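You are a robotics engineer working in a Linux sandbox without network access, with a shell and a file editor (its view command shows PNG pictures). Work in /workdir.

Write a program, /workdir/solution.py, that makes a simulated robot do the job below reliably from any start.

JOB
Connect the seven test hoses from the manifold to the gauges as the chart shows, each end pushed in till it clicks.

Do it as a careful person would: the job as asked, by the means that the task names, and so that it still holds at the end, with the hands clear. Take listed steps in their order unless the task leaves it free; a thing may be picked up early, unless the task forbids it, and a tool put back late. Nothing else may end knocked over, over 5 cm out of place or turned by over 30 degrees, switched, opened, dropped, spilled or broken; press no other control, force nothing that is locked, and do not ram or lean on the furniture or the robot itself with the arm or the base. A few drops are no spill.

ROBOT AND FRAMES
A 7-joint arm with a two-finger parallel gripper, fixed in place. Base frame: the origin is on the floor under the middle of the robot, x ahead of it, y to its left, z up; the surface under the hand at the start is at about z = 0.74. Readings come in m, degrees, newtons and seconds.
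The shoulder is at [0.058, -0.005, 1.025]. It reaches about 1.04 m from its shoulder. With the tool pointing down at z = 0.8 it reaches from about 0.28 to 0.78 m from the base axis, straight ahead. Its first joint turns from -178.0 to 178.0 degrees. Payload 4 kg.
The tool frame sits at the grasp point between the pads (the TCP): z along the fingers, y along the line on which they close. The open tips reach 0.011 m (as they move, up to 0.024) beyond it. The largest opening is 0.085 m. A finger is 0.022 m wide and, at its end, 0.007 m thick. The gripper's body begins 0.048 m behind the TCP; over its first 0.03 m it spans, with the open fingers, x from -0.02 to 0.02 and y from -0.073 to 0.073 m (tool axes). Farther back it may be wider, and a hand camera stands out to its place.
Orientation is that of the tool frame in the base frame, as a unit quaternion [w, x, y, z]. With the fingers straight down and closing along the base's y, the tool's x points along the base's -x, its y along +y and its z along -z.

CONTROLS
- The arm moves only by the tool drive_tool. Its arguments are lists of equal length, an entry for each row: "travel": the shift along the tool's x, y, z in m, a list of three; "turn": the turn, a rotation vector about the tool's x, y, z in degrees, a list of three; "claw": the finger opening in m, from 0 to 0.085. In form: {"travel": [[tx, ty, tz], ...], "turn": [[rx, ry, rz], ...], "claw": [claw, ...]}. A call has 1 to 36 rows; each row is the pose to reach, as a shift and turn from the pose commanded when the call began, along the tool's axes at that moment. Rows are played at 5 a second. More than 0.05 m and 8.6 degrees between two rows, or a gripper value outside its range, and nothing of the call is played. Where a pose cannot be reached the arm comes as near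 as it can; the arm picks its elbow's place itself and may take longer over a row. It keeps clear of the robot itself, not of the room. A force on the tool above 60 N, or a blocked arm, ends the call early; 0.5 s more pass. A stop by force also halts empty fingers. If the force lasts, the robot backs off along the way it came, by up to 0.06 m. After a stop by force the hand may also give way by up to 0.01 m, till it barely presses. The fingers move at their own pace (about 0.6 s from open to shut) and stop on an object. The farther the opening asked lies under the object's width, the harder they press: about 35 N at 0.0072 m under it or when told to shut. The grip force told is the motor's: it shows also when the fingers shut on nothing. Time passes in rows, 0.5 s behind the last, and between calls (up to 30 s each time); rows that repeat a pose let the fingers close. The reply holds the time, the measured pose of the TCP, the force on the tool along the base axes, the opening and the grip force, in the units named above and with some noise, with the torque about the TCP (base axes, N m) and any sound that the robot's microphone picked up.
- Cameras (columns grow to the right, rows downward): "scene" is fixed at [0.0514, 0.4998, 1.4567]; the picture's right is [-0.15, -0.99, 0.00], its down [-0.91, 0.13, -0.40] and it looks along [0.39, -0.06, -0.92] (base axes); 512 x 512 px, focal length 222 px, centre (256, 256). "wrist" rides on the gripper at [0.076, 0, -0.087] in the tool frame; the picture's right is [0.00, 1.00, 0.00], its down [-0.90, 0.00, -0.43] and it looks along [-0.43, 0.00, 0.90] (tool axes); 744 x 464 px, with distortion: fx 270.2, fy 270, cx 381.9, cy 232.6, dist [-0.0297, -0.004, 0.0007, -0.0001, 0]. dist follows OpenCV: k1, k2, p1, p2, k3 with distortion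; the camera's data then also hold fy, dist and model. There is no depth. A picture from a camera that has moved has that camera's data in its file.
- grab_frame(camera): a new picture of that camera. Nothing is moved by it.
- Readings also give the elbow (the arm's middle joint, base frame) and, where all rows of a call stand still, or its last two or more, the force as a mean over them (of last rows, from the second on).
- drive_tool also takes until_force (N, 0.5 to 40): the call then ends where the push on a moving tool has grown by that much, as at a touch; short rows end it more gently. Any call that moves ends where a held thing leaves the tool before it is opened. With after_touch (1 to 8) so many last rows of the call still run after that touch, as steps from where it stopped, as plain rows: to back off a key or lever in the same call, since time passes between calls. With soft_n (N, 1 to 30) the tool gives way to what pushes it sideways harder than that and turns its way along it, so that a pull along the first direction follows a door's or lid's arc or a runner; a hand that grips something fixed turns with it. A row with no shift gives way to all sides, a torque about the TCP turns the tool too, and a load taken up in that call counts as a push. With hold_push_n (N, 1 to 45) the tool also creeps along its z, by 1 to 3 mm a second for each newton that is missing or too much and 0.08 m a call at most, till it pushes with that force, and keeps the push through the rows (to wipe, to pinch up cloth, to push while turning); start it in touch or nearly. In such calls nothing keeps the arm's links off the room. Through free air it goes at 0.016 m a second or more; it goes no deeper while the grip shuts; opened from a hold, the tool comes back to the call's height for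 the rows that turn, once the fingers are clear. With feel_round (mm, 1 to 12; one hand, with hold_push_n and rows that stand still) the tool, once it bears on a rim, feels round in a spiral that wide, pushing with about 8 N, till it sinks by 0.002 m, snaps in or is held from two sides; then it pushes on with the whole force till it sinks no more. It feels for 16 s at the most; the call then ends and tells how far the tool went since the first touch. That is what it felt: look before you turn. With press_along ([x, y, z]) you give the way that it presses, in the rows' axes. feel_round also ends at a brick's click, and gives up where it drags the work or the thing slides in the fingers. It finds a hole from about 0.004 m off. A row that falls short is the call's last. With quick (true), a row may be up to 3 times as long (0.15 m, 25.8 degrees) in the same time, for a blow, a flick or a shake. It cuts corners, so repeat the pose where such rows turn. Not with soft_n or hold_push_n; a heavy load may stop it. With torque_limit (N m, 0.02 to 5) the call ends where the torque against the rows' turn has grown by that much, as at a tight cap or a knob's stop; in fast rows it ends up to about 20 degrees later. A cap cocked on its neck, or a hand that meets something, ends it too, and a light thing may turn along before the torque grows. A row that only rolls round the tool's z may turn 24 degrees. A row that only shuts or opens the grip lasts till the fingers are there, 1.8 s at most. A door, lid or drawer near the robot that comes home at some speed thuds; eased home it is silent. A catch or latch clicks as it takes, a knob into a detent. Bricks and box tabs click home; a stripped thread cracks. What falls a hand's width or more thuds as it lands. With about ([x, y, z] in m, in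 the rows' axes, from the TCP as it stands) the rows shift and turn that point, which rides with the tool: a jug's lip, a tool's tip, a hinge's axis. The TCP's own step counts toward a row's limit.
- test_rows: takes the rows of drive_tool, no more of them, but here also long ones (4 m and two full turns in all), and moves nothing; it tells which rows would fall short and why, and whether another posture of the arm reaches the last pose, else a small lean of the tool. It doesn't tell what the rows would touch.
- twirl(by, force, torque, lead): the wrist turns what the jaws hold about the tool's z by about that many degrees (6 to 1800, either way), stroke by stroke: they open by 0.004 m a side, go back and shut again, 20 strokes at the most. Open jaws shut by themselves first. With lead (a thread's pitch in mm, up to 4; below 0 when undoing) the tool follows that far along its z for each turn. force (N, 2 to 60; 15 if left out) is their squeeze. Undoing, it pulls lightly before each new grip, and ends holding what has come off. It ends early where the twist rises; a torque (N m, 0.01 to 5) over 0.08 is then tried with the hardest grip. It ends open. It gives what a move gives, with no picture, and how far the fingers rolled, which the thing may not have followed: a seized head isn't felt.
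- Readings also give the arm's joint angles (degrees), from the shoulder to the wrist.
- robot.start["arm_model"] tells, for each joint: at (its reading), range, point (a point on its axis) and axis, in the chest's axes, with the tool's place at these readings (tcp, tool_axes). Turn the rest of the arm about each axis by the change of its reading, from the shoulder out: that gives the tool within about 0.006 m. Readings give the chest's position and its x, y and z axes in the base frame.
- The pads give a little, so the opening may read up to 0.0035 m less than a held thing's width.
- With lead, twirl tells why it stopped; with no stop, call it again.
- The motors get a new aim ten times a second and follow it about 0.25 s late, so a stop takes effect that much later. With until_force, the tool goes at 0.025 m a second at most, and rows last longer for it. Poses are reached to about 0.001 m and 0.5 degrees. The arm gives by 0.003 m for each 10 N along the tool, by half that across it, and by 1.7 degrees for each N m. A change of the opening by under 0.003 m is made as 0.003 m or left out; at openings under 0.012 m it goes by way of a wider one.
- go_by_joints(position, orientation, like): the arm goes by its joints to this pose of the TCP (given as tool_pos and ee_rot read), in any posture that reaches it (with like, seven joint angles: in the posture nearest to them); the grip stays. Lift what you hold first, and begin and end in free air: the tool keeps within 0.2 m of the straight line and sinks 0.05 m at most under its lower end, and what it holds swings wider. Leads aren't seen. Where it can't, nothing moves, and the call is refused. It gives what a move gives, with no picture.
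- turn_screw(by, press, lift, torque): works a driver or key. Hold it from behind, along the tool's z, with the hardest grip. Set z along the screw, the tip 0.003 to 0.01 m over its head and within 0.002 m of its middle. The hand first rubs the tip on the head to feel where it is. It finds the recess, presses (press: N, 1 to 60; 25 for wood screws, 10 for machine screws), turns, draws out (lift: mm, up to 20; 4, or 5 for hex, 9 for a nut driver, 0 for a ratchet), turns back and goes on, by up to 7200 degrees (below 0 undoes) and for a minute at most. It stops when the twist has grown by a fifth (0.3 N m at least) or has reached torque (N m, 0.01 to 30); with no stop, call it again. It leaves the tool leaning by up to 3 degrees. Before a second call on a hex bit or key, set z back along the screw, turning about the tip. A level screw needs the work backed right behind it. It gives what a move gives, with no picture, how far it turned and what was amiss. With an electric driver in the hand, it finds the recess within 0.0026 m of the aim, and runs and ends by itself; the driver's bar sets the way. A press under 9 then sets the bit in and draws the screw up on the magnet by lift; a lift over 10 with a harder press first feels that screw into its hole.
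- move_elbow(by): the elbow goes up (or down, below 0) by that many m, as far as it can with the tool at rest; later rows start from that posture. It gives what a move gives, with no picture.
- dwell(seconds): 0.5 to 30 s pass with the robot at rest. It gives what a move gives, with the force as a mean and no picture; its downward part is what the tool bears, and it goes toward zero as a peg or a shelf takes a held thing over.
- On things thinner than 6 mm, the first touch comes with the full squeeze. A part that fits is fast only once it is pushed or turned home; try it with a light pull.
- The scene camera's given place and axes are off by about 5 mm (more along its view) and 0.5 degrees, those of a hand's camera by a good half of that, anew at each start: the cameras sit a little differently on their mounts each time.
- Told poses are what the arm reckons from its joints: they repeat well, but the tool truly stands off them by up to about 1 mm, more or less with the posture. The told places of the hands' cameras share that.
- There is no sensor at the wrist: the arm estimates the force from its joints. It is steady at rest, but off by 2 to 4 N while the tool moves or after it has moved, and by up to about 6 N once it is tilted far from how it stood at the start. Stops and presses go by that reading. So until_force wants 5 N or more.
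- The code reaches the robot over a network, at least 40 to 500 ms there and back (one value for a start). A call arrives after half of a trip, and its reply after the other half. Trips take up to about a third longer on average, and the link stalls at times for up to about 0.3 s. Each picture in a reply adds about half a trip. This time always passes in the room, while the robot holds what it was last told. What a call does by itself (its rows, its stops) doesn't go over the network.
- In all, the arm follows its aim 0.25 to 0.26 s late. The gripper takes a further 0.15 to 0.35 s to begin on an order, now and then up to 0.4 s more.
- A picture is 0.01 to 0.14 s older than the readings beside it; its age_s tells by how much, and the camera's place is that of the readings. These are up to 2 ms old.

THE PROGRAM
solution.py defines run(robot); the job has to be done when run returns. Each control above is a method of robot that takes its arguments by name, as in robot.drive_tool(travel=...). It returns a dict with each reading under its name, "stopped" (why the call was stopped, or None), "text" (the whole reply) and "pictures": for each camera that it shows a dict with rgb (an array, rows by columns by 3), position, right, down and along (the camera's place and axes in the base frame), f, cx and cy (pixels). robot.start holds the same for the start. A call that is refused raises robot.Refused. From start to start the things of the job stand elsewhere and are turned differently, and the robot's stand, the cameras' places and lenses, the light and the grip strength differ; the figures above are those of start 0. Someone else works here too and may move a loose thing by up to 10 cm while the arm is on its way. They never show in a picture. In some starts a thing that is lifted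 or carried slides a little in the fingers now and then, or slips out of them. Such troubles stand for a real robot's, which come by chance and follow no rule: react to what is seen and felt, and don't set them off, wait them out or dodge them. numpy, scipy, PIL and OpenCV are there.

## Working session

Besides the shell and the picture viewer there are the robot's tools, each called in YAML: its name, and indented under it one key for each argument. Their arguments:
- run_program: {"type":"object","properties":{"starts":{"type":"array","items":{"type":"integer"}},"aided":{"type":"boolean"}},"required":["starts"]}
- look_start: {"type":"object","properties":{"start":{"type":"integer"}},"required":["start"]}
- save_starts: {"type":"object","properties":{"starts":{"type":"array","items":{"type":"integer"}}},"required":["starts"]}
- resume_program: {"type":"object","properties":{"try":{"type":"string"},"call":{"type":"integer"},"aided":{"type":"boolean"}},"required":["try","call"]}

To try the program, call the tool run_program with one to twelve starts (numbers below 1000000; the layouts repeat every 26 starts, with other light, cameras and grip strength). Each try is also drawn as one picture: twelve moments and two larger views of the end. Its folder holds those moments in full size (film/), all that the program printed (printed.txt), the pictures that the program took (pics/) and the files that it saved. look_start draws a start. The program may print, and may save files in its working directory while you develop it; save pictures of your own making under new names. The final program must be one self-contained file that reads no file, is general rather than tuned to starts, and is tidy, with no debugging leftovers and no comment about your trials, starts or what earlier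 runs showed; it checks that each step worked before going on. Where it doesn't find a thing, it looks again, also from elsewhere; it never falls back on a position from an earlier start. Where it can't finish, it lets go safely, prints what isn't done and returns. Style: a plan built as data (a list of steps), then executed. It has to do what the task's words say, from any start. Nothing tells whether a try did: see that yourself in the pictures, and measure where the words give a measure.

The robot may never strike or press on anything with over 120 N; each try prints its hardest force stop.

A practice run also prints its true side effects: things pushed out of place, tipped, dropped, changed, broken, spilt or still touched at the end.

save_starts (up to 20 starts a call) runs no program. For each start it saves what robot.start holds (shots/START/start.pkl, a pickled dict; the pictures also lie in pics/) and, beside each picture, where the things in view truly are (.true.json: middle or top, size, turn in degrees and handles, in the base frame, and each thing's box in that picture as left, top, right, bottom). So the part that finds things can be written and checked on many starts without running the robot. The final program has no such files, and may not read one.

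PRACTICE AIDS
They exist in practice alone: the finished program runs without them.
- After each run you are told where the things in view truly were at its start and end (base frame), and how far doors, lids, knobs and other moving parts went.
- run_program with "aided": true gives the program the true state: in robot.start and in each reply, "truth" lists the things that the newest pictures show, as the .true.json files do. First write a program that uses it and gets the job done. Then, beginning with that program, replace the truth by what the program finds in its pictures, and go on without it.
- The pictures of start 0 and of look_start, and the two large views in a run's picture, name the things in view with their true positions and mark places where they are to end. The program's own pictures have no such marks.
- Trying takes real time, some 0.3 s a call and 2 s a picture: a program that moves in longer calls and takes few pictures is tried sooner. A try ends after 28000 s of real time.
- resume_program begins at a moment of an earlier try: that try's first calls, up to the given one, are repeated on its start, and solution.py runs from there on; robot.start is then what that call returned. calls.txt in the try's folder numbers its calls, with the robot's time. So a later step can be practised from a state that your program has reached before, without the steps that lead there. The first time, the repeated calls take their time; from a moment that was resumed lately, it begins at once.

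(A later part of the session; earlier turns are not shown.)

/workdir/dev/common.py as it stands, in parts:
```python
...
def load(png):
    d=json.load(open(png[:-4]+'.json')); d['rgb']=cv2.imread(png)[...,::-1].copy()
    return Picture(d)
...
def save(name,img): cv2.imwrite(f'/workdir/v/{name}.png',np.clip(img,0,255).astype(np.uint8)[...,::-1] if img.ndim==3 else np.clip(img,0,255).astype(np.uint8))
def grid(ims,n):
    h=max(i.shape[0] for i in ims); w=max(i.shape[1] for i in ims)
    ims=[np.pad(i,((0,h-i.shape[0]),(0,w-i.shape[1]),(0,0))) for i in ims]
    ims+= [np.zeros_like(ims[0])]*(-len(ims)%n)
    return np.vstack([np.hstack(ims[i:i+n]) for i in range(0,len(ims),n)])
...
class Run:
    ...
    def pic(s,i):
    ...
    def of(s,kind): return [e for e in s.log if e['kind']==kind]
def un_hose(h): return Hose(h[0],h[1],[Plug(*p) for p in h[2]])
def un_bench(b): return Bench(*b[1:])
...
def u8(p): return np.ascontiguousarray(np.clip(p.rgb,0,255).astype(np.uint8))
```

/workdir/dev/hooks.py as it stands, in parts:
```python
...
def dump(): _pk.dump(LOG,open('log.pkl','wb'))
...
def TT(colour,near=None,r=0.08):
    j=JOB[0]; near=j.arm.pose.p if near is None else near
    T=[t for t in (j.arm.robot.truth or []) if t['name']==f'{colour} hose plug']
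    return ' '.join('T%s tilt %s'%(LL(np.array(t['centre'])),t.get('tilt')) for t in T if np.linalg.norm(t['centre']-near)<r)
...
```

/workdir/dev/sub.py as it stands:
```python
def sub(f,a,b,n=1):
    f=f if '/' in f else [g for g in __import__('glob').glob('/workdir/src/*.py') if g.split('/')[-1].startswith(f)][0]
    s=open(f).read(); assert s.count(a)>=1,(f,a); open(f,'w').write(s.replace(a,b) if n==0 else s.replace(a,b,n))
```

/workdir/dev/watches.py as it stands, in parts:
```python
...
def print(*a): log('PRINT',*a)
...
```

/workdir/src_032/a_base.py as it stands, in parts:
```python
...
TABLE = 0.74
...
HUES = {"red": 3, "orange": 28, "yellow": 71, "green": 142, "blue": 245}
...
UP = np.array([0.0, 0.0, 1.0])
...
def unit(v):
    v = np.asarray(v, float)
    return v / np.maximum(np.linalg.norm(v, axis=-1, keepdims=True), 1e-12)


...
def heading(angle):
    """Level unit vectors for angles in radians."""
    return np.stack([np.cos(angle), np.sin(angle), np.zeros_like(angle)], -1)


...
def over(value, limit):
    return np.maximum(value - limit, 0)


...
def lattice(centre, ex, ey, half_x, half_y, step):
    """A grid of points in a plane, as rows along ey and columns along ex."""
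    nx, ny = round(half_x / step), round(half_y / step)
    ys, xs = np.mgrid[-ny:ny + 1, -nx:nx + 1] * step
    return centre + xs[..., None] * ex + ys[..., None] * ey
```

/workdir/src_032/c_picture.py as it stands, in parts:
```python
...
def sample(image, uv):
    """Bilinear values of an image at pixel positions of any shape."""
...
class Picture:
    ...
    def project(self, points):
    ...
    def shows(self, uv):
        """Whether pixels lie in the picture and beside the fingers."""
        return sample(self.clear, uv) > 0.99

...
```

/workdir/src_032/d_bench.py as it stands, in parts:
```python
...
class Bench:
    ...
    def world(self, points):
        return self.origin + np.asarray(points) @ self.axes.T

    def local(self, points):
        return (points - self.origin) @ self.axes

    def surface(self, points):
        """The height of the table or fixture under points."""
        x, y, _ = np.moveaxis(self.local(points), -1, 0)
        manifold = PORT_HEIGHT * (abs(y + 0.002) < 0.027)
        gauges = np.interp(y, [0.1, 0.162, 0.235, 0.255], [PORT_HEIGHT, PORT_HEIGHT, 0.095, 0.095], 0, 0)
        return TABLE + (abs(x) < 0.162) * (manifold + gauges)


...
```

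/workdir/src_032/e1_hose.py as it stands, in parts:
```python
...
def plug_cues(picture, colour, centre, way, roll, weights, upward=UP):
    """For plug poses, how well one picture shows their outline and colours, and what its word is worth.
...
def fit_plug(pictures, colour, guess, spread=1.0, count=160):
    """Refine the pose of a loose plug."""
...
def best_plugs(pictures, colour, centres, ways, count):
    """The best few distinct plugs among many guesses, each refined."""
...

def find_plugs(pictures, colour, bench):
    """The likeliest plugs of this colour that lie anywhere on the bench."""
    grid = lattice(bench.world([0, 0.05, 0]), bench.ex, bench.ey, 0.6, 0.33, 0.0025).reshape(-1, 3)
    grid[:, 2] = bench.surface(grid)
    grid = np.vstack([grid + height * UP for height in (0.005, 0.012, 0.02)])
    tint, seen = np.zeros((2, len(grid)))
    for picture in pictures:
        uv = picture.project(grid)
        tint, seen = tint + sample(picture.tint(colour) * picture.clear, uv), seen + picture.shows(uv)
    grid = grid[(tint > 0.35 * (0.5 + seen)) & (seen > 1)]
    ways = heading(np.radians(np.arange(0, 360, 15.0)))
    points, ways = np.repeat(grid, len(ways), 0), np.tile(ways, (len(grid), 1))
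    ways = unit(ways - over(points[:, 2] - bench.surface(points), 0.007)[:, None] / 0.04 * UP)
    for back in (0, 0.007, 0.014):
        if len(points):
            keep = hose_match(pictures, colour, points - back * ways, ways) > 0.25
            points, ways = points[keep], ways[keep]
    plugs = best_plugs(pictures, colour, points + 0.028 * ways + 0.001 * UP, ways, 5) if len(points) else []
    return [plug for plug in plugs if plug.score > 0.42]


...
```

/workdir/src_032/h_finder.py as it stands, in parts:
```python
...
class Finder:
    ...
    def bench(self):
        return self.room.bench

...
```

```bash
cd /workdir; export OMP_NUM_THREADS=1; cat > dev/t_free.py <<'E'
exec(open('/workdir/dev/common.py').read())
from collections import Counter
C=Counter()
for d in sorted(glob.glob('/workdir/runs/%s_start*'%sys.argv[1])):
    R=Run(os.path.basename(d)); S=R.of('state')
    for e in R.of('locate'):
        c=e['args'][0]; s=[x for x in S if x['call']>=e['call'] and x['at']=='plug_grasp'][:1]
        if not s or s[0]['call']!=e['call']: continue
        s=s[0]['state']; b=un_bench(s['bench']); A=[p for p,o in s['seated'].items() if o==c]; h=un_hose(s['hoses'][c])
        T=[np.array(t['centre']) for p in e['result'] for t in (R.meta[p[1]]['truth'] or []) if t['name']==f'{c} hose plug']
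        T=[t for t in T if not A or np.linalg.norm(t-b.ports[A[0]])>0.03]
        err=max(min(np.linalg.norm(t-p.centre) for t in T) for p in h.plugs) if T and h.plugs else None
        kind='ok' if err is not None and err<0.005 else 'false' if err is not None else 'notruth' if h.plugs else 'none'
        C[(bool(A),kind,c=='white')]+=1
        if kind in('false','none') and not(kind=='none' and T and T[-1][2]<0.735): print(d[-7:],e['call'],c,'A' if A else 'L',kind,len(e['result']),'true',(b.local(T[-1])*1000).round() if T else None,[((b.local(p.centre)*1000).round().tolist(),round(p.score,2)) for p in h.plugs])
print(sorted(C.items()))
E
python3 dev/t_free.py 032 | cut -c1-170
```

```text
_start0 84 white A false 2 true [ -16. -193.  -93.] [([-17.0, -15.0, 119.0], 0.62)]
_start0 139 white A false 6 true [ 74. -50.  20.] [([51.0, 192.0, 82.0], 0.67)]
_start0 152 white A false 4 true [ 74. -50.  20.] [([-0.0, 111.0, 54.0], 0.57)]
_start0 178 white A none 6 true [ 74. -50.  20.] []
_start0 208 white A none 6 true [ 57. -50.  18.] []
_start0 234 white A false 6 true [ 68. -53.  19.] [([6.0, 193.0, 79.0], 0.67)]
_start0 254 white A none 6 true [ 68. -53.  19.] []
_start0 280 white A false 6 true [ 56. -47.  21.] [([97.0, 191.0, 81.0], 0.63)]
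_start0 995 white A none 6 true [ 53. -61.  18.] []
_start0 1020 white A false 6 true [ 52. -76.  16.] [([-87.0, 197.0, 82.0], 0.66)]
_start0 1048 white A false 2 true [ 52. -76.  16.] [([83.0, 192.0, 78.0], 0.62)]
_start0 1076 white A none 6 true [ 52. -76.  16.] []
start11 99 red A false 4 true [-111.  -57.   20.] [([-123.0, -17.0, 59.0], 0.57)]
start11 335 orange A none 6 true None []
start12 183 black L false 2 true [247.  77.   7.] [([225.0, 113.0, 5.0], 0.68), ([248.0, 78.0, 6.0], 0.65)]
start12 875 red A false 2 true [-321.  128.    8.] [([-318.0, 132.0, 11.0], 0.83)]
start14 223 black A none 6 true None []
start14 531 yellow A none 6 true [-42.  50.  19.] []
start14 555 yellow L false 2 true [116.  40.   8.] [([116.0, 39.0, 8.0], 0.77), ([52.0, 54.0, 33.0], 0.56)]
start14 583 yellow L false 2 true [14. 42. 12.] [([-14.0, 181.0, 45.0], 0.5), ([29.0, 76.0, 37.0], 0.67)]
start14 603 yellow L false 3 true [16. 41. 11.] [([47.0, 119.0, 49.0], 0.55)]
start17 490 orange L false 2 true [-137.   36.    7.] [([-152.0, 73.0, 6.0], 0.88), ([-139.0, 37.0, 7.0], 0.61)]
start17 500 orange L false 2 true [-137.   36.    7.] [([-152.0, 74.0, 7.0], 0.87), ([-138.0, 36.0, 8.0], 0.63)]
start17 510 orange L false 2 true [-137.   36.    7.] [([-152.0, 73.0, 7.0], 0.87), ([-139.0, 36.0, 8.0], 0.63)]
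start17 960 green L false 2 true [-231.  246.    7.] [([-230.0, 245.0, 11.0], 0.83), ([-215.0, 208.0, 12.0], 0.81)]
start17 996 green L false 2 true [-231.  246.    7.] [([-231.0, 245.0, 13.0], 0.8), ([-216.0, 210.0, 11.0], 0.8)]
start18 209 red L false 2 true [-42. -92.  11.] [([16.0, -43.0, 7.0], 0.76), ([18.0, -43.0, 4.0], 0.52)]
start21 531 white A false 6 true [136. -80.  14.] [([35.0, 4.0, 110.0], 0.55)]
_start5 238 orange L false 2 true [-210.   85.    7.] [([-210.0, 86.0, 8.0], 0.83), ([-216.0, 125.0, 8.0], 0.87)]
_start5 574 green A false 6 true [ 137. -192.  -21.] [([44.0, -37.0, 181.0], 0.58)]
_start8 845 green A false 4 true [ 104. -194.  -77.] [([-23.0, -17.0, 55.0], 0.58)]
[((False, 'false', False), 11), ((False, 'notruth', False), 29), ((False, 'ok', False), 104), ((False, 'ok', True), 15), ((True, 'false', False), 4), ((True, 'false', Tru
```

```bash
cd /workdir; export OMP_NUM_THREADS=1; cat > dev/v_true.py <<'E'
exec(open('/workdir/dev/common.py').read())
ims=[]
for a in sys.argv[1:]:
    n,c=a.split(':'); R=Run(n); e=[e for e in R.of('locate') if e['call']==int(c)][0]; col=e['args'][0]
    s=[x for x in R.of('state') if x['call']==int(c)][-1]['state']; b=un_bench(s['bench']); A=[p for p,o in s['seated'].items() if o==col]
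    T=[np.array(t['centre']) for p in e['result'] for t in (R.meta[p[1]]['truth'] or []) if t['name']==f'{col} hose plug']
    T=[t for t in T if not A or np.linalg.norm(t-b.ports[A[0]])>0.03][-1]; P=[R.pic(i) for i in e['result']]
    for p in P[:6]:
        u,v=p.project(T).round().astype(int); im=np.pad(u8(p),((200,200),(200,200),(0,0))); u=np.clip(u,-100,840); v=np.clip(v,-100,560)
        im=cv2.resize(im[v+200-60:v+200+60,u+200-60:u+200+60],None,fx=2,fy=2,interpolation=cv2.INTER_CUBIC); cv2.putText(im,str(p.index),(3,15),0,0.5,(255,0,255),2); ims.append(im)
    ims+=[ims[0]*0]*(-len(ims)%6)
    random=np.random.default_rng(0); ways=unit(random.normal(0,1,(2000,3))*[1,1,0.5]); pl=best_plugs(P,col,T+0*ways,ways,1)[0]
    print(a,'fit at truth %.2f err %.1f'%(pl.score,1000*np.linalg.norm(pl.centre-T)),(pl.way@b.axes).round(2),[round(float(fit_plug([p],col,pl,0.1).score),2) for p in P],[(round(q.score,2),int(1000*np.linalg.norm(q.centre-T))) for q in find_plugs(P,col,b)])
save('m',grid(ims,6))
E
python3 dev/v_true.py 032_start0:139 032_start0:1020 032_start21:531 032_start11:99
```

```text
032_start0:139 fit at truth 0.64 err 0.3 [-0.46 -0.53 -0.71] [0.62, 0.65, 0.61, 0.41, 0.7, 0.47] [(0.67, 250), (0.52, 261), (0.49, 237), (0.48, 250), (0.46, 261)]
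032_start0:1020 fit at truth 0.74 err 0.9 [-0.13 -0.85 -0.52] [0.0, 0.67, 0.65, 0.6, 0.67, 0.63] [(0.66, 313), (0.58, 300), (0.57, 283), (0.56, 279), (0.53, 292)]
032_start21:531 fit at truth 0.66 err 1.8 [ 0.38 -0.8  -0.46] [0.62, 0.61, 0.0, 0.0, 0.61, 0.61] [(0.52, 300), (0.49, 96), (0.48, 131), (0.45, 272), (0.42, 301)]
032_start11:99 fit at truth 0.83 err 4.7 [ 0.1  -0.75 -0.65] [0.78, 0.73, 0.0, 0.0] [(0.57, 72), (0.55, 57), (0.46, 159), (0.43, 109), (0.43, 53)]
```

View /workdir/v/m.png

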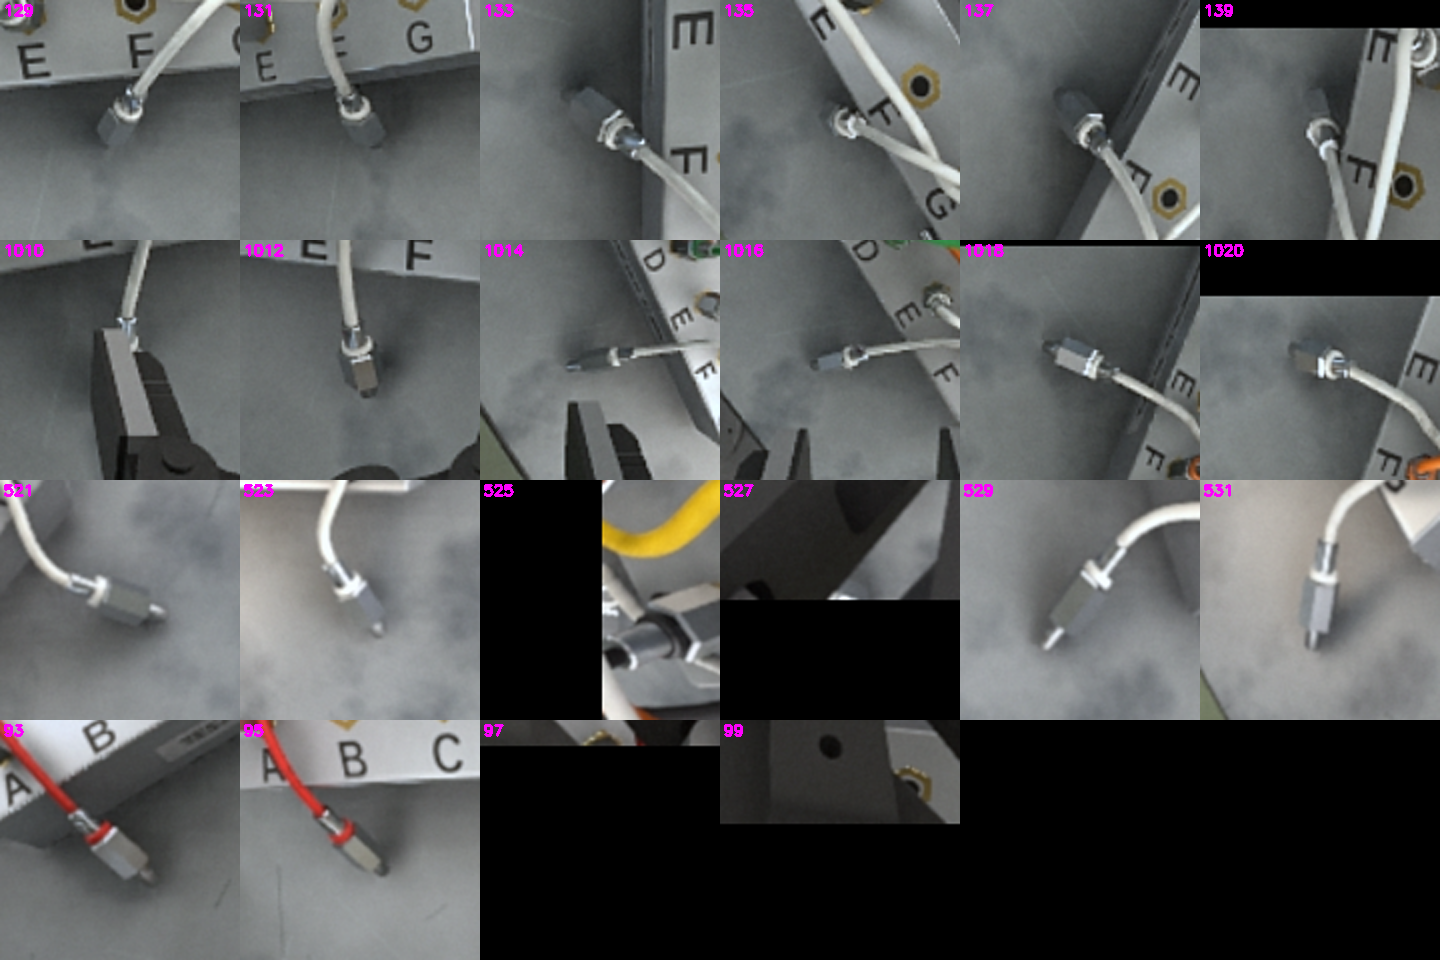

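```bash
cd /workdir; export OMP_NUM_THREADS=1; cat dev/sub.py; grep -h -A1 "left the tool\|slipped" runs/032_start*/log.txt | grep "^!" | cut -c1-190; python3 - <<'E'
exec(open('dev/sub.py').read())
sub('e1','''    """The likeliest plugs of this colour that lie anywhere on the bench."""
    grid = lattice(bench.world([0, 0.05, 0]), bench.ex, bench.ey, 0.6, 0.33, 0.0025).reshape(-1, 3)
    grid[:, 2] = bench.surface(grid)
    grid = np.vstack([grid + height * UP for height in (0.005, 0.012, 0.02)])
    tint, seen = np.zeros((2, len(grid)))
    for picture in pictures:
        uv = picture.project(grid)
        tint, seen = tint + sample(picture.tint(colour) * picture.clear, uv), seen + picture.shows(uv)
    grid = grid[(tint > 0.35 * (0.5 + seen)) & (seen > 1)]
    ways = heading(np.radians(np.arange(0, 360, 15.0)))
    points, ways = np.repeat(grid, len(ways), 0), np.tile(ways, (len(grid), 1))
    ways = unit(ways - over(points[:, 2] - bench.surface(points), 0.007)[:, None] / 0.04 * UP)
''','''    """The likeliest plugs of this colour that lie or lean anywhere on the bench. Lettering passes for black and white."""
    grid = lattice(bench.world([0, 0.11, 0]), bench.ex, bench.ey, 0.6, 0.33, 0.0025).reshape(-1, 3)
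    grid[:, 2] = bench.surface(grid)
    grid = grid[(grid[:, 2] == TABLE) | (colour in HUES)]
    grid = np.vstack([tinted(pictures, colour, grid + height * UP) for height in np.arange(0.005, 0.045, 0.007)])
    ways = heading(np.radians(np.arange(0, 360, 15.0)))
    points, ways = np.repeat(grid, len(ways), 0), np.tile(ways, (len(grid), 1))
    slope = over(points[:, 2] - bench.surface(points), 0.005)[:, None] / 0.05
    ways = np.sqrt(1 - slope ** 2) * ways - slope * UP
''')
sub('e1','''def find_plugs(pictures, colour, bench):''','''def tinted(pictures, colour, points):
    """Those of the points that two or more pictures show, mostly in this colour."""
    tint, seen = np.zeros((2, len(points)))
    for picture in pictures:
        uv = picture.project(points)
        tint, seen = tint + sample(picture.tint(colour) * picture.clear, uv), seen + picture.shows(uv)
    return points[(tint > 0.35 * (0.5 + seen)) & (seen > 1)]


def find_plugs(pictures, colour, bench):''')
E
python3 dev/v_true.py 032_start0:139 032_start0:1020 032_start21:531 032_start11:99 032_start0:178 032_start0:208 032_start0:254 032_start0:995 032_start14:531 032_start14:583
```

```text
def sub(f,a,b,n=1):
    f=f if '/' in f else [g for g in __import__('glob').glob('/workdir/src/*.py') if g.split('/')[-1].startswith(f)][0]
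    s=open(f).read(); assert s.count(a)>=1,(f,a); open(f,'w').write(s.replace(a,b) if n==0 else s.replace(a,b,n))
!359 go_by 706.6 0 q [64, 62, 1, 45, -4, 91, 122] (-149.3 -50.5 86.6) F [-0.6, 0.2, -1.2] o 0.0 29.6 the held thing left the tool; the commanded pose is now the measured one  ('like', [55, 5
!639 go_by 1272.9 0 q [9, 73, -4, 32, -37, 92, 115] (242.2 51.9 95.5) F [-0.8, -0.2, 2.6] o 0.0 28.8 the held thing left the tool; the commanded pose is now the measured one  ('like', [9, 60
!932 go_by 2031.9 0 q [70, 32, -5, 80, 17, 49, 1] (-253.0 -17.7 228.3) F [-4.4, 1.2, 1.0] o 0.0243 0.0 the held thing left the tool; the commanded pose is now the measured one ['heard: thud'
!43 go_by 110.8 0 q [-4, 59, -2, 59, -11, 99, 139] (293.0 -121.8 113.3) F [-0.1, 2.2, 1.7] o 0.0 30.1 the held thing left the tool; the commanded pose is now the measured one  ('like', [7, 4
!538 go_by 1041.7 0 q [62, 32, 1, 82, -2, 58, 71] (-160.1 51.2 202.1) F [-0.8, 1.2, 0.8] o 0.0021 0.7 the held thing left the tool; the commanded pose is now the measured one ['heard: pop'] 
!1163 go_by 2217.7 0 q [57, 54, -1, 65, -16, 44, 60] (-235.4 187.6 80.3) F [-0.3, 0.3, -7.3] o 0.0 30.5 the held thing left the tool; the commanded pose is now the measured one  ('like', [59
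!414 go_by 807.8 0 q [-54, 46, 0, 74, 15, 77, 134] (80.1 -80.4 132.8) F [-0.3, -0.9, -1.3] o 0.0 24.4 the held thing left the tool; the commanded pose is now the measured one  
!130 go_by 312.4 0 q [-48, 37, 0, 105, -64, 53, 116] (261.9 118.4 155.3) F [0.4, 2.9, 1.6] o 0.0 28.4 the held thing left the tool; the commanded pose is now the measured one  ('like', [-50,
!676 go_by 1631.7 0 q [34, 37, 8, 115, 14, 54, -144] (9.2 -89.7 74.1) F [1.4, 0.1, -1.0] o 0.0 28.9 the held thing left the tool; the commanded pose is now the measured one  ('like', [30, 25
!789 drive 1690.0 2 q [40, 73, 0, 34, 28, 94, -141] (-212.4 95.4 63.8) F [-1.3, 0.1, -0.1] o 0.0 30.0 stopped in row 2: the held thing left the tool; the commanded pose is now the measured o
032_start0:139 fit at truth 0.64 err 0.3 [-0.46 -0.53 -0.71] [0.62, 0.65, 0.61, 0.41, 0.7, 0.47] [(0.64, 0), (0.47, 389), (0.45, 308), (0.45, 387)]
032_start0:1020 fit at truth 0.74 err 0.9 [-0.13 -0.85 -0.52] [0.0, 0.67, 0.65, 0.6, 0.67, 0.63] [(0.74, 1), (0.54, 382), (0.53, 160), (0.52, 119), (0.48, 63)]
032_start21:531 fit at truth 0.66 err 1.8 [ 0.38 -0.8  -0.46] [0.62, 0.61, 0.0, 0.0, 0.61, 0.61] [(0.66, 1), (0.51, 177), (0.5, 206), (0.49, 194)]
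032_start11:99 fit at truth 0.83 err 4.7 [ 0.1  -0.75 -0.65] [0.78, 0.73, 0.0, 0.0] [(0.84, 4), (0.57, 72), (0.55, 57), (0.47, 72), (0.43, 109)]
032_start0:178 fit at truth 0.63 err 0.4 [-0.47 -0.54 -0.7 ] [0.6, 0.59, 0.67, 0.47, 0.67, 0.45] [(0.64, 0), (0.45, 287)]
032_start0:208 fit at truth 0.57 err 0.7 [-0.63 -0.48 -0.61] [0.5, 0.62, 0.62, 0.47, 0.63, 0.4] [(0.57, 0), (0.45, 498), (0.45, 282), (0.43, 298)]
032_start0:254 fit at truth 0.63 err 0.9 [-0.33 -0.66 -0.67] [0.0, 0.61, 0.0, 0.48, 0.66, 0.5] [(0.63, 1), (0.46, 175), (0.45, 199), (0.44, 216), (0.43, 209)]
032_start0:995 fit at truth 0.68 err 0.7 [-0.21 -0.73 -0.65] [0.62, 0.68, 0.67, 0.61, 0.61, 0.51] [(0.67, 0), (0.46, 526), (0.45, 466)]
032_start14:531 fit at truth 0.55 err 5.3 [-0.09  0.58 -0.81] [0.09, 0.71, 0.49, 0.66, 0.68, 0.67] [(0.55, 6), (0.45, 85), (0.44, 36)]
032_start14:583 fit at truth 0.66 err 0.8 [-0.8  -0.53 -0.27] [0.75, 0.51] [(0.63, 55), (0.56, 54), (0.55, 93), (0.5, 145), (0.49, 149)]
```

```bash
cd /workdir; export OMP_NUM_THREADS=1; cat > dev/t_high.py <<'E'
exec(open('/workdir/dev/common.py').read())
NAMES=["hex outline","hex ridges","hex end","hex back","hex blots","ferrule","ferrule end","collar edge","collar sides","hose","collar","collar ends","tinted ferrule","tinted hex"]
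Z=np.arange(-5,9.1,0.5)/1000; ROLL=np.radians([0,15,30,45]); OFF=np.array([-0.0007,0,0.0007])
data=[]
for d in sorted(glob.glob('/workdir/runs/%s_start*'%sys.argv[1])):
    R=Run(os.path.basename(d)); S=R.of('state')
    for e in R.of('locate')[2::2]:
        s=[x for x in S if x['call']<=e['call']][-1]['state']; b=un_bench(s['bench'])
        for i in e['result'][:3]:
            p=R.pic(i); TT=R.meta[i[1]]['truth'] or []
            for port,c in s['seated'].items():
                top=b.ports[port]; T=[t['centre'] for t in TT if t['name']==c+' hose plug' and np.linalg.norm(t['centre']-top-0.013*UP)<0.009]
                centre=top+0.013*UP; v=p.position-centre
                if not T or not p.shows(p.project(centre+np.outer([-.013,0,.025],UP))).all() or np.linalg.norm(v)>0.32: continue
                z,r,o=np.meshgrid(Z,ROLL,OFF,indexing='ij'); side=unit(np.cross(v,UP))
                C=centre+z.ravel()[:,None]*UP+o.ravel()[:,None]*side; W=np.tile(-UP,(len(C),1))
                cues=np.array([plug_cues(p,c,C,W,r.ravel(),{n:1})[0].reshape(z.shape) for n in NAMES],np.float32)
                data.append(dict(run=d[-7:],call=e['call'],pic=i[1],port=port,c=c,true=round(T[0][2]*1000)-795,dist=np.linalg.norm(v),ang=np.degrees(np.arccos(unit(v)[2])),az=np.arctan2(v@b.ey,v@b.ex),cues=cues))
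pickle.dump((NAMES,Z,data),open('/tmp/high.pkl','wb')); print(len(data))
E
time python3 dev/t_high.py 032; cat > dev/t_high2.py <<'E'
import pickle,numpy as np
np.set_printoptions(suppress=True,linewidth=170,precision=2)
N,Z,D=pickle.load(open('/tmp/high.pkl','rb')); Z=Z*1000
ang=np.array([d['ang'] for d in D]); true=np.array([d['true'] for d in D]); C=np.array([d['cues'] for d in D]); grey=np.array([d['c'] in('white','black') for d in D])
print(np.histogram(ang,[0,20,30,40,50,60,90])[0])
m=(ang>33)&(true==0)
for k,n in enumerate(N): print('%-14s'%n,C[m,k].mean((0,2,3))[2:21:2])
E
python3 dev/t_high2.py
```

```text
439
[ 50  65 146 159  18   1]
hex outline    [0.59 0.58 0.58 0.58 0.57 0.57 0.56 0.55 0.54 0.53]
hex ridges     [0.48 0.48 0.48 0.47 0.47 0.47 0.46 0.46 0.46 0.46]
hex end        [0.38 0.41 0.43 0.44 0.45 0.42 0.37 0.32 0.28 0.26]
hex back       [0.33 0.41 0.47 0.48 0.48 0.5  0.51 0.49 0.45 0.42]
hex blots      [0.6  0.59 0.58 0.57 0.57 0.58 0.59 0.6  0.6  0.61]
ferrule        [0.62 0.61 0.59 0.58 0.57 0.56 0.56 0.56 0.56 0.56]
ferrule end    [0.31 0.41 0.55 0.6  0.58 0.55 0.52 0.51 0.47 0.43]
collar edge    [0.33 0.42 0.47 0.47 0.45 0.48 0.51 0.5  0.44 0.38]
collar sides   [0.65 0.65 0.65 0.65 0.65 0.64 0.62 0.6  0.55 0.5 ]
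hose           [0.62 0.64 0.65 0.65 0.64 0.63 0.61 0.6  0.57 0.55]
collar         [0.24 0.41 0.63 0.76 0.82 0.84 0.81 0.73 0.58 0.43]
collar ends    [0.13 0.22 0.34 0.45 0.5  0.52 0.5  0.45 0.38 0.3 ]
tinted ferrule [0.15 0.13 0.12 0.11 0.11 0.12 0.14 0.21 0.3  0.4 ]
tinted hex     [0.07 0.07 0.07 0.08 0.09 0.1  0.12 0.15 0.21 0.33]
real	0m24.942s
user	0m24.079s
sys	0m0.468s
```

```bash
cd /workdir; export OMP_NUM_THREADS=1; cat > dev/t_high2.py <<'E'
import pickle,numpy as np
from scipy import optimize,special
np.set_printoptions(suppress=True,linewidth=170,precision=2)
N,Z,D=pickle.load(open('/tmp/high.pkl','rb')); Z=Z*1000
D=[d for d in D if d['ang']>28]
ang=np.array([d['ang'] for d in D]); true=np.array([d['true'] for d in D]); C=np.array([d['cues'] for d in D]); grey=np.array([d['c'] in('white','black') for d in D]); dist=np.array([d['dist'] for d in D])
C=C[:,:,:,:,1].mean(3)
def fit(shift):
    tgt=np.exp(-0.5*((Z-true[:,None]-shift)/0.4)**2); tgt/=tgt.sum(1,keepdims=True)
    def f(w):
        s=np.einsum('k,nkz->nz',w,C); lp=s-special.logsumexp(s,1,keepdims=True)
        return -(tgt*lp).sum(1).mean()+0.002*w@w, -np.einsum('nz,nkz->k',tgt-np.exp(lp),C)/len(C)+0.004*w
    r=optimize.minimize(f,np.zeros(len(N)),jac=True); return r.x,r.fun
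for shift in (-0.5,0,0.5,1):
    w,l=fit(shift); s=np.einsum('k,nkz->nz',w,C); e=Z[s.argmax(1)]-true-shift
    print(shift,round(l,2),dict(zip(N,w.round(1))),'sd',e.std().round(2),'grey',e[grey].std().round(2),'mad',np.mean(abs(e)<=1).round(2))
w,_=fit(0.5); s=np.einsum('k,nkz->nz',w,C); e=Z[s.argmax(1)]-true-0.5
for r in sorted({d['run'] for d in D}):
    m=np.array([d['run']==r for d in D]); print(r,m.sum(),np.median(e[m]),np.percentile(e[m],[10,90]))
E
python3 dev/t_high2.py | sed 's/np.float64//g'
```

```text
-0.5 2.58 {'hex outline': (0.8), 'hex ridges': (0.6), 'hex end': (5.1), 'hex back': (0.4), 'hex blots': (-1.6), 'ferrule': (-0.1), 'ferrule end': (1.7), 'collar edge': (-0.7), 'collar sides': (1.4), 'hose': (0.6), 'collar': (2.2), 'collar ends': (1.7), 'tinted ferrule': (-1.3), 'tinted hex': (-1.1)} sd 1.4 grey 1.55 mad 0.65
0 2.52 {'hex outline': (0.4), 'hex ridges': (0.4), 'hex end': (4.9), 'hex back': (0.5), 'hex blots': (-1.1), 'ferrule': (-0.4), 'ferrule end': (1.4), 'collar edge': (-1.1), 'collar sides': (1.4), 'hose': (0.5), 'collar': (3.0), 'collar ends': (2.4), 'tinted ferrule': (-1.2), 'tinted hex': (-0.6)} sd 1.42 grey 1.76 mad 0.69
0.5 2.53 {'hex outline': (0.1), 'hex ridges': (0.3), 'hex end': (3.8), 'hex back': (0.9), 'hex blots': (-0.4), 'ferrule': (-0.6), 'ferrule end': (1.0), 'collar edge': (-1.1), 'collar sides': (1.2), 'hose': (0.1), 'collar': (3.6), 'collar ends': (2.8), 'tinted ferrule': (-1.1), 'tinted hex': (-0.1)} sd 1.49 grey 1.82 mad 0.66
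1 2.6 {'hex outline': (-0.1), 'hex ridges': (0.1), 'hex end': (2.2), 'hex back': (1.6), 'hex blots': (0.4), 'ferrule': (-0.7), 'ferrule end': (0.2), 'collar edge': (-0.5), 'collar sides': (0.8), 'hose': (-0.2), 'collar': (3.8), 'collar ends': (2.9), 'tinted ferrule': (-1.0), 'tinted hex': (0.2)} sd 1.66 grey 1.99 mad 0.57
_start0 26 -0.5 [-1.5  1.5]
_start2 57 -0.5 [-2.2  0.7]
_start5 18 -0.5 [-1.15  1.  ]
_start8 8 -0.5 [-1.8  0.3]
start11 17 0.5 [-1.   2.2]
start12 53 -1.0 [-2.5  1.9]
start14 32 0.0 [-1.45  1.5 ]
start17 40 -0.5 [-2.05  1.  ]
start18 9 0.5 [-1.2  1. ]
start20 27 0.0 [-2.   1.9]
start21 24 -0.25 [-2.   2.2]
start22 25 0.0 [-1.5  1.8]
```

```bash
cd /workdir && wc -l src/* && cat src/a_base.py src/b_arm.py
```

```text
  125 src/a_base.py
  182 src/b_arm.py
   86 src/c_picture.py
  116 src/d_bench.py
  235 src/e1_hose.py
   52 src/e2_grasp.py
  126 src/f_room.py
   94 src/g_motion.py
  163 src/h_finder.py
  304 src/i_hands.py
  216 src/j_plugger.py
  129 src/k_job.py
 1828 total
"""Connect the seven test hoses from the manifold to the gauges as the chart shows.

The bench frame has its origin on the table under the manifold's middle port,
x along the ports from A to G, y toward the gauges and z up.
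"""
from collections import namedtuple
from functools import partial
from itertools import product

import cv2
import numpy as np
from scipy import ndimage, optimize, spatial
from scipy.spatial.transform import Rotation

TABLE = 0.74
PORT_HEIGHT = 0.042
PORT_PITCH = 0.045
GAUGE_ROW = 0.13
TABLE_EDGE = -0.165
HOSE_LENGTH = 0.336
MAST = np.array([-0.053, 0.177, 1.52])
HUES = {"red": 3, "orange": 28, "yellow": 71, "green": 142, "blue": 245}

# The chart: for each hose, its manifold port and its gauge.
CHART = {"red": ("A", "RELIEF"), "blue": ("B", "HIGH"), "yellow": ("C", "TOOL"), "green": ("D", "LOW"),
         "white": ("E", "INLET"), "orange": ("F", "PILOT"), "black": ("G", "RETURN")}
PORTS = [*"ABCDEFG", "HIGH", "LOW", "RELIEF", "PILOT", "TOOL", "RETURN", "INLET"]
ENDS = {colour: [PORTS.index(name) for name in names] for colour, names in CHART.items()}

UP = np.array([0.0, 0.0, 1.0])
Pose = namedtuple("Pose", "p R")
Plug = namedtuple("Plug", "centre way score")
Hose = namedtuple("Hose", "points seen plugs")


class Setback(Exception):
    """A step did not work out and may be tried again."""


# ---------------------------------------------------------------- geometry

def unit(v):
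    v = np.asarray(v, float)
    return v / np.maximum(np.linalg.norm(v, axis=-1, keepdims=True), 1e-12)


def dot(a, b):
    return (a * b).sum(-1)


def heading(angle):
    """Level unit vectors for angles in radians."""
    return np.stack([np.cos(angle), np.sin(angle), np.zeros_like(angle)], -1)


def at_height(points, height):
    """Points moved up or down to a height over the table."""
    return points * [1, 1, 0] + (TABLE + height) * UP


def turn(axis, degrees):
    return Rotation.from_rotvec(np.radians(degrees) * unit(axis)).as_matrix()


def frame(z, x):
    """Axes (as columns) with the given z, and x as near as can be to the given one."""
    z = unit(z)
    x = unit(x - z * dot(x, z)[..., None])
    return np.stack([x, np.cross(z, x), np.broadcast_to(z, x.shape)], -1)


def shifted(pose, by):
    return Pose(pose.p + by, pose.R)


def between(a, b, step=0.04, degrees=8.0):
    """Poses from a (left out) to b, no farther apart than the given step and turn."""
    w = Rotation.from_matrix(a.R.T @ b.R).as_rotvec()
    n = int(np.ceil(max(np.linalg.norm(b.p - a.p) / step, np.degrees(np.linalg.norm(w)) / degrees, 0.5)))
    return [Pose(a.p + (b.p - a.p) * k / n, a.R @ Rotation.from_rotvec(w * k / n).as_matrix())
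            for k in range(1, n + 1)]


def through(start, poses, step=0.04, degrees=8.0):
    rows = []
    for pose in poses:
        rows += between(rows[-1] if rows else start, pose, step, degrees)
    return rows


def pick_out(poses, k):
    return Pose(poses.p[k], poses.R[k])


def stacked(poses):
    return Pose(np.array([pose.p for pose in poses]), np.array([pose.R for pose in poses]))


def combinations(*choices):
    """Every combination of the choices, as one flat array for each."""
    return [values.ravel() for values in np.meshgrid(*choices)]


def over(value, limit):
    return np.maximum(value - limit, 0)


def curve(start, out, end, back):
    """Points on a smooth curve that leaves start by out and arrives at end against back."""
    t = np.linspace(0, 1, 60)[:, None]
    return (1 - t) ** 3 * start + 3 * t * (1 - t) * ((1 - t) * (start + out) + t * (end + back)) + t ** 3 * end


def read_pose(reply):
    w, x, y, z = reply["ee_rot"]
    return Pose(np.array(reply["tool_pos"], float), Rotation.from_quat([x, y, z, w]).as_matrix())


def lattice(centre, ex, ey, half_x, half_y, step):
    """A grid of points in a plane, as rows along ey and columns along ex."""
    nx, ny = round(half_x / step), round(half_y / step)
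    ys, xs = np.mgrid[-ny:ny + 1, -nx:nx + 1] * step
    return centre + xs[..., None] * ex + ys[..., None] * ey


# ---------------------------------------------------------------- the arm

class Kinematics:
    """The arm's joints, for many postures at once."""

    def __init__(self, start):
        model = start["arm_model"]
        axes, origin = np.array(start["chest axes"]).T, np.array(start["chest position"])
        self.zero = np.radians(model["at"])
        self.limit = np.radians(model["range"])
        self.points = np.array(model["point"]) @ axes.T + origin
        self.axes = unit(np.array(model["axis"]) @ axes.T)
        self.tool = Pose(axes @ model["tcp"] + origin, axes @ np.array(model["tool_axes"]).T)

    def forward(self, q):
        R, t = np.broadcast_to(np.eye(3), (len(q), 3, 3)), np.zeros((len(q), 3))
        points, axes = [], []
        for i, (point, axis) in enumerate(zip(self.points, self.axes)):
            points.append(R @ point + t)
            axes.append(R @ axis)
            R = R @ Rotation.from_rotvec((q[:, i, None] - self.zero[i]) * axis).as_matrix()
            t = points[-1] - R @ point
        return R @ self.tool.p + t, R @ self.tool.R, np.stack(points, 1), np.stack(axes, 1)

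    def mast_gap(self, q):
        """How far the arm's links stay from the mast on the pedestal and from its head."""
        tcp, _, points, _ = self.forward(q)
        corners = [points[:, 1], points[:, 3], points[:, 5], tcp]
        links = np.concatenate([np.linspace(a, b, 12) for a, b in zip(corners, corners[1:])])
        pole = np.linalg.norm((links - MAST)[..., :2], axis=-1) - 0.09
        return np.minimum(pole, np.linalg.norm(links - MAST - [0.04, 0, 0], axis=-1) - 0.125).min(0)

    def solve(self, p, R, margin=4.0):
        """Elbow-up postures for tool poses, and whether they reach them within the limits.

        Toward the mast, the elbow swivels so that the arm reaches around it.
        """
        wrist = p - 0.31 * R[:, :, 2] - self.points[0]
        q = np.tile([0.0, 0.6, 0.0, 1.4, 0.0, 1.0, 0.0], (len(p), 1))
        bearing = np.arctan2(wrist[:, 1], wrist[:, 0])
        swivel = -np.clip(2 * (bearing - np.radians(80)), 0, np.radians(85))
        q[:, 0], q[:, 2] = bearing + swivel / 2, swivel
        axes = self.forward(q)[3]
        tool_z, forearm = R[:, :, 2], -axes[:, 4]
        hinge = unit(np.cross(forearm, tool_z))
        q[:, 4] = np.arctan2(dot(np.cross(axes[:, 5], hinge), axes[:, 4]), dot(axes[:, 5], hinge))
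        q[:, 5] = np.arccos(np.clip(dot(forearm, tool_z), -1, 1))
        _, now, _, axes = self.forward(q)
        q[:, 6] = np.arctan2(dot(np.cross(now[:, :, 0], R[:, :, 0]), axes[:, 6]), dot(now[:, :, 0], R[:, :, 0]))
        low, high = (self.limit + np.radians([margin, -margin])).T
        low[3] = np.radians(12 + margin)
        for k in range(24):
            q = np.clip(q, low, high)
            tcp, now, points, axes = self.forward(q)
            error = np.hstack([p - tcp, 0.3 * Rotation.from_matrix(R @ now.transpose(0, 2, 1)).as_rotvec()])
            if k == 23:
                break
            J = np.concatenate([np.cross(axes, tcp[:, None] - points), 0.3 * axes], 2)
            drift = np.zeros_like(q)
            drift[:, 2] = 0.3 * (swivel - q[:, 2]) * (k < 14)
            for _ in range(2):
                rest = error - np.einsum("nj,njk->nk", drift, J)
                gram = J.transpose(0, 2, 1) @ J + 2e-4 * np.eye(6)
                step = drift + (J @ np.linalg.solve(gram, rest[..., None]))[..., 0]
                free = ~(((q <= low) & (step < 0)) | ((q >= high) & (step > 0)))
                J, drift = J * free[..., None], drift * free
            q = q + step * np.minimum(1, 0.4 / np.maximum(abs(step).max(1, keepdims=True), 1e-9))
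        return q, (np.linalg.norm(error, axis=1) < 0.002) & (abs(q[:, 2] - swivel) < np.radians(50)) & (self.mast_gap(q) > 0)


class Arm:
    """Moves the tool through poses given in the base frame and takes pictures."""

    def __init__(self, robot):
        self.robot = robot
        self.joints = Kinematics(robot.start)
        self.reply = robot.start
        self.aim = read_pose(robot.start)
        self.claw = 0.085
        self.clicks = self.pops = 0
        self.mount = np.zeros(6)
        self.balance = np.ones(3, np.float32)
        self.eyes = []
        self._note_eye(Picture(robot.start["pictures"]["wrist"]))

    @property
    def pose(self):
        return read_pose(self.reply)

    @property
    def posture(self):
        return np.radians(self.reply["joint angles"])

    @property
    def force(self):
        return np.array(self.reply.get("mean force", self.reply["wrist_force"]))

    @property
    def opening(self):
        return self.reply["opening"]

    def _listen(self, reply):
        sounds = " ".join(line for line in reply["text"].splitlines() if line.startswith("heard"))
        self.clicks += "snap" in sounds or "click" in sounds
        self.pops += sounds.count("pop")
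        if "pop" in sounds:
            self.aim = self.pose
            raise Setback("a plug was pulled out of its port")

    def _note(self, reply):
        self.reply = reply
        self._listen(reply)

    def _note_eye(self, picture):
        """Keep the hand camera's told pose in the tool frame, as a median over the pictures."""
        tool = self.pose
        self.eyes.append(np.c_[tool.R.T @ picture.told.R, tool.R.T @ (picture.told.p - tool.p)])
        eye = np.median(self.eyes, 0)
        self.eye = Pose(eye[:, 3], Rotation.from_matrix(eye[:, :3]).as_matrix())

    def _rows(self, rows):
        return {"travel": [(self.aim.R.T @ (row.p - self.aim.p)).tolist() for row in rows],
                "turn": [Rotation.from_matrix(self.aim.R.T @ row.R).as_rotvec(degrees=True).tolist() for row in rows],
                "claw": [self.claw] * len(rows)}

    def move(self, *poses, claw=None, step=0.03, degrees=7.0, rest=0):
        """Go straight through the poses."""
        if claw is not None:
            self.claw = float(claw)
        rows = through(self.aim, poses or [self.aim], step, degrees)
        rows += rows[-1:] * rest
        while rows:
            part, rows = rows[:20], rows[20:]
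            self._note(self.robot.drive_tool(**self._rows(part)))
            self.aim = part[-1]
            if self.reply["stopped"] or "out of reach" in self.reply["text"]:
                self.aim = self.pose
                raise Setback("the hand was stopped or fell short")

    def feel(self, shift, force, step):
        """Go straight by a shift, or till the hand meets something. Tells whether it did."""
        rows = between(self.aim, shifted(self.aim, shift), max(step, np.linalg.norm(shift) / 30))
        self._note(self.robot.drive_tool(**self._rows(rows), until_force=force))
        if "out of reach" in self.reply["text"]:
            self.aim = self.pose
            raise Setback("the hand fell short")
        gone = unit(shift) * dot(self.pose.p - self.aim.p, unit(shift))
        self.aim = shifted(self.aim, gone) if self.reply["stopped"] else rows[-1]
        return bool(self.reply["stopped"])

    def swing(self, pose, posture):
        """Go to a pose in free air by the joints."""
        x, y, z, w = Rotation.from_matrix(pose.R).as_quat()
        try:
            self._note(self.robot.go_by_joints(position=pose.p.tolist(), orientation=[w, x, y, z],
                                               like=np.degrees(posture).tolist()))
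        except self.robot.Refused:
            if min(pose.p[2], self.aim.p[2]) < TABLE + 0.14:
                raise Setback("the arm found no way to a pose") from None
            self.move(pose)
        self.aim = pose
        if self.reply["stopped"] or np.linalg.norm(self.pose.p - pose.p) > 0.005:
            self.aim = self.pose
            raise Setback("the arm was stopped on its way")

    def wait(self, seconds):
        self._note(self.robot.dwell(seconds=seconds))

    def look(self, camera="wrist"):
        reply = self.robot.grab_frame(camera=camera)
        self._listen(reply)
        picture = Picture(reply["pictures"][camera])
        if camera == "wrist":
            self._note_eye(picture)
            axes = picture.told.R @ self.eye.R.T
            picture.tool = Pose(picture.told.p - axes @ self.eye.p, axes)
            picture.rgb *= self.balance
            picture.remount(self.mount)
            picture.hide_fingers(self.opening)
        return picture
```

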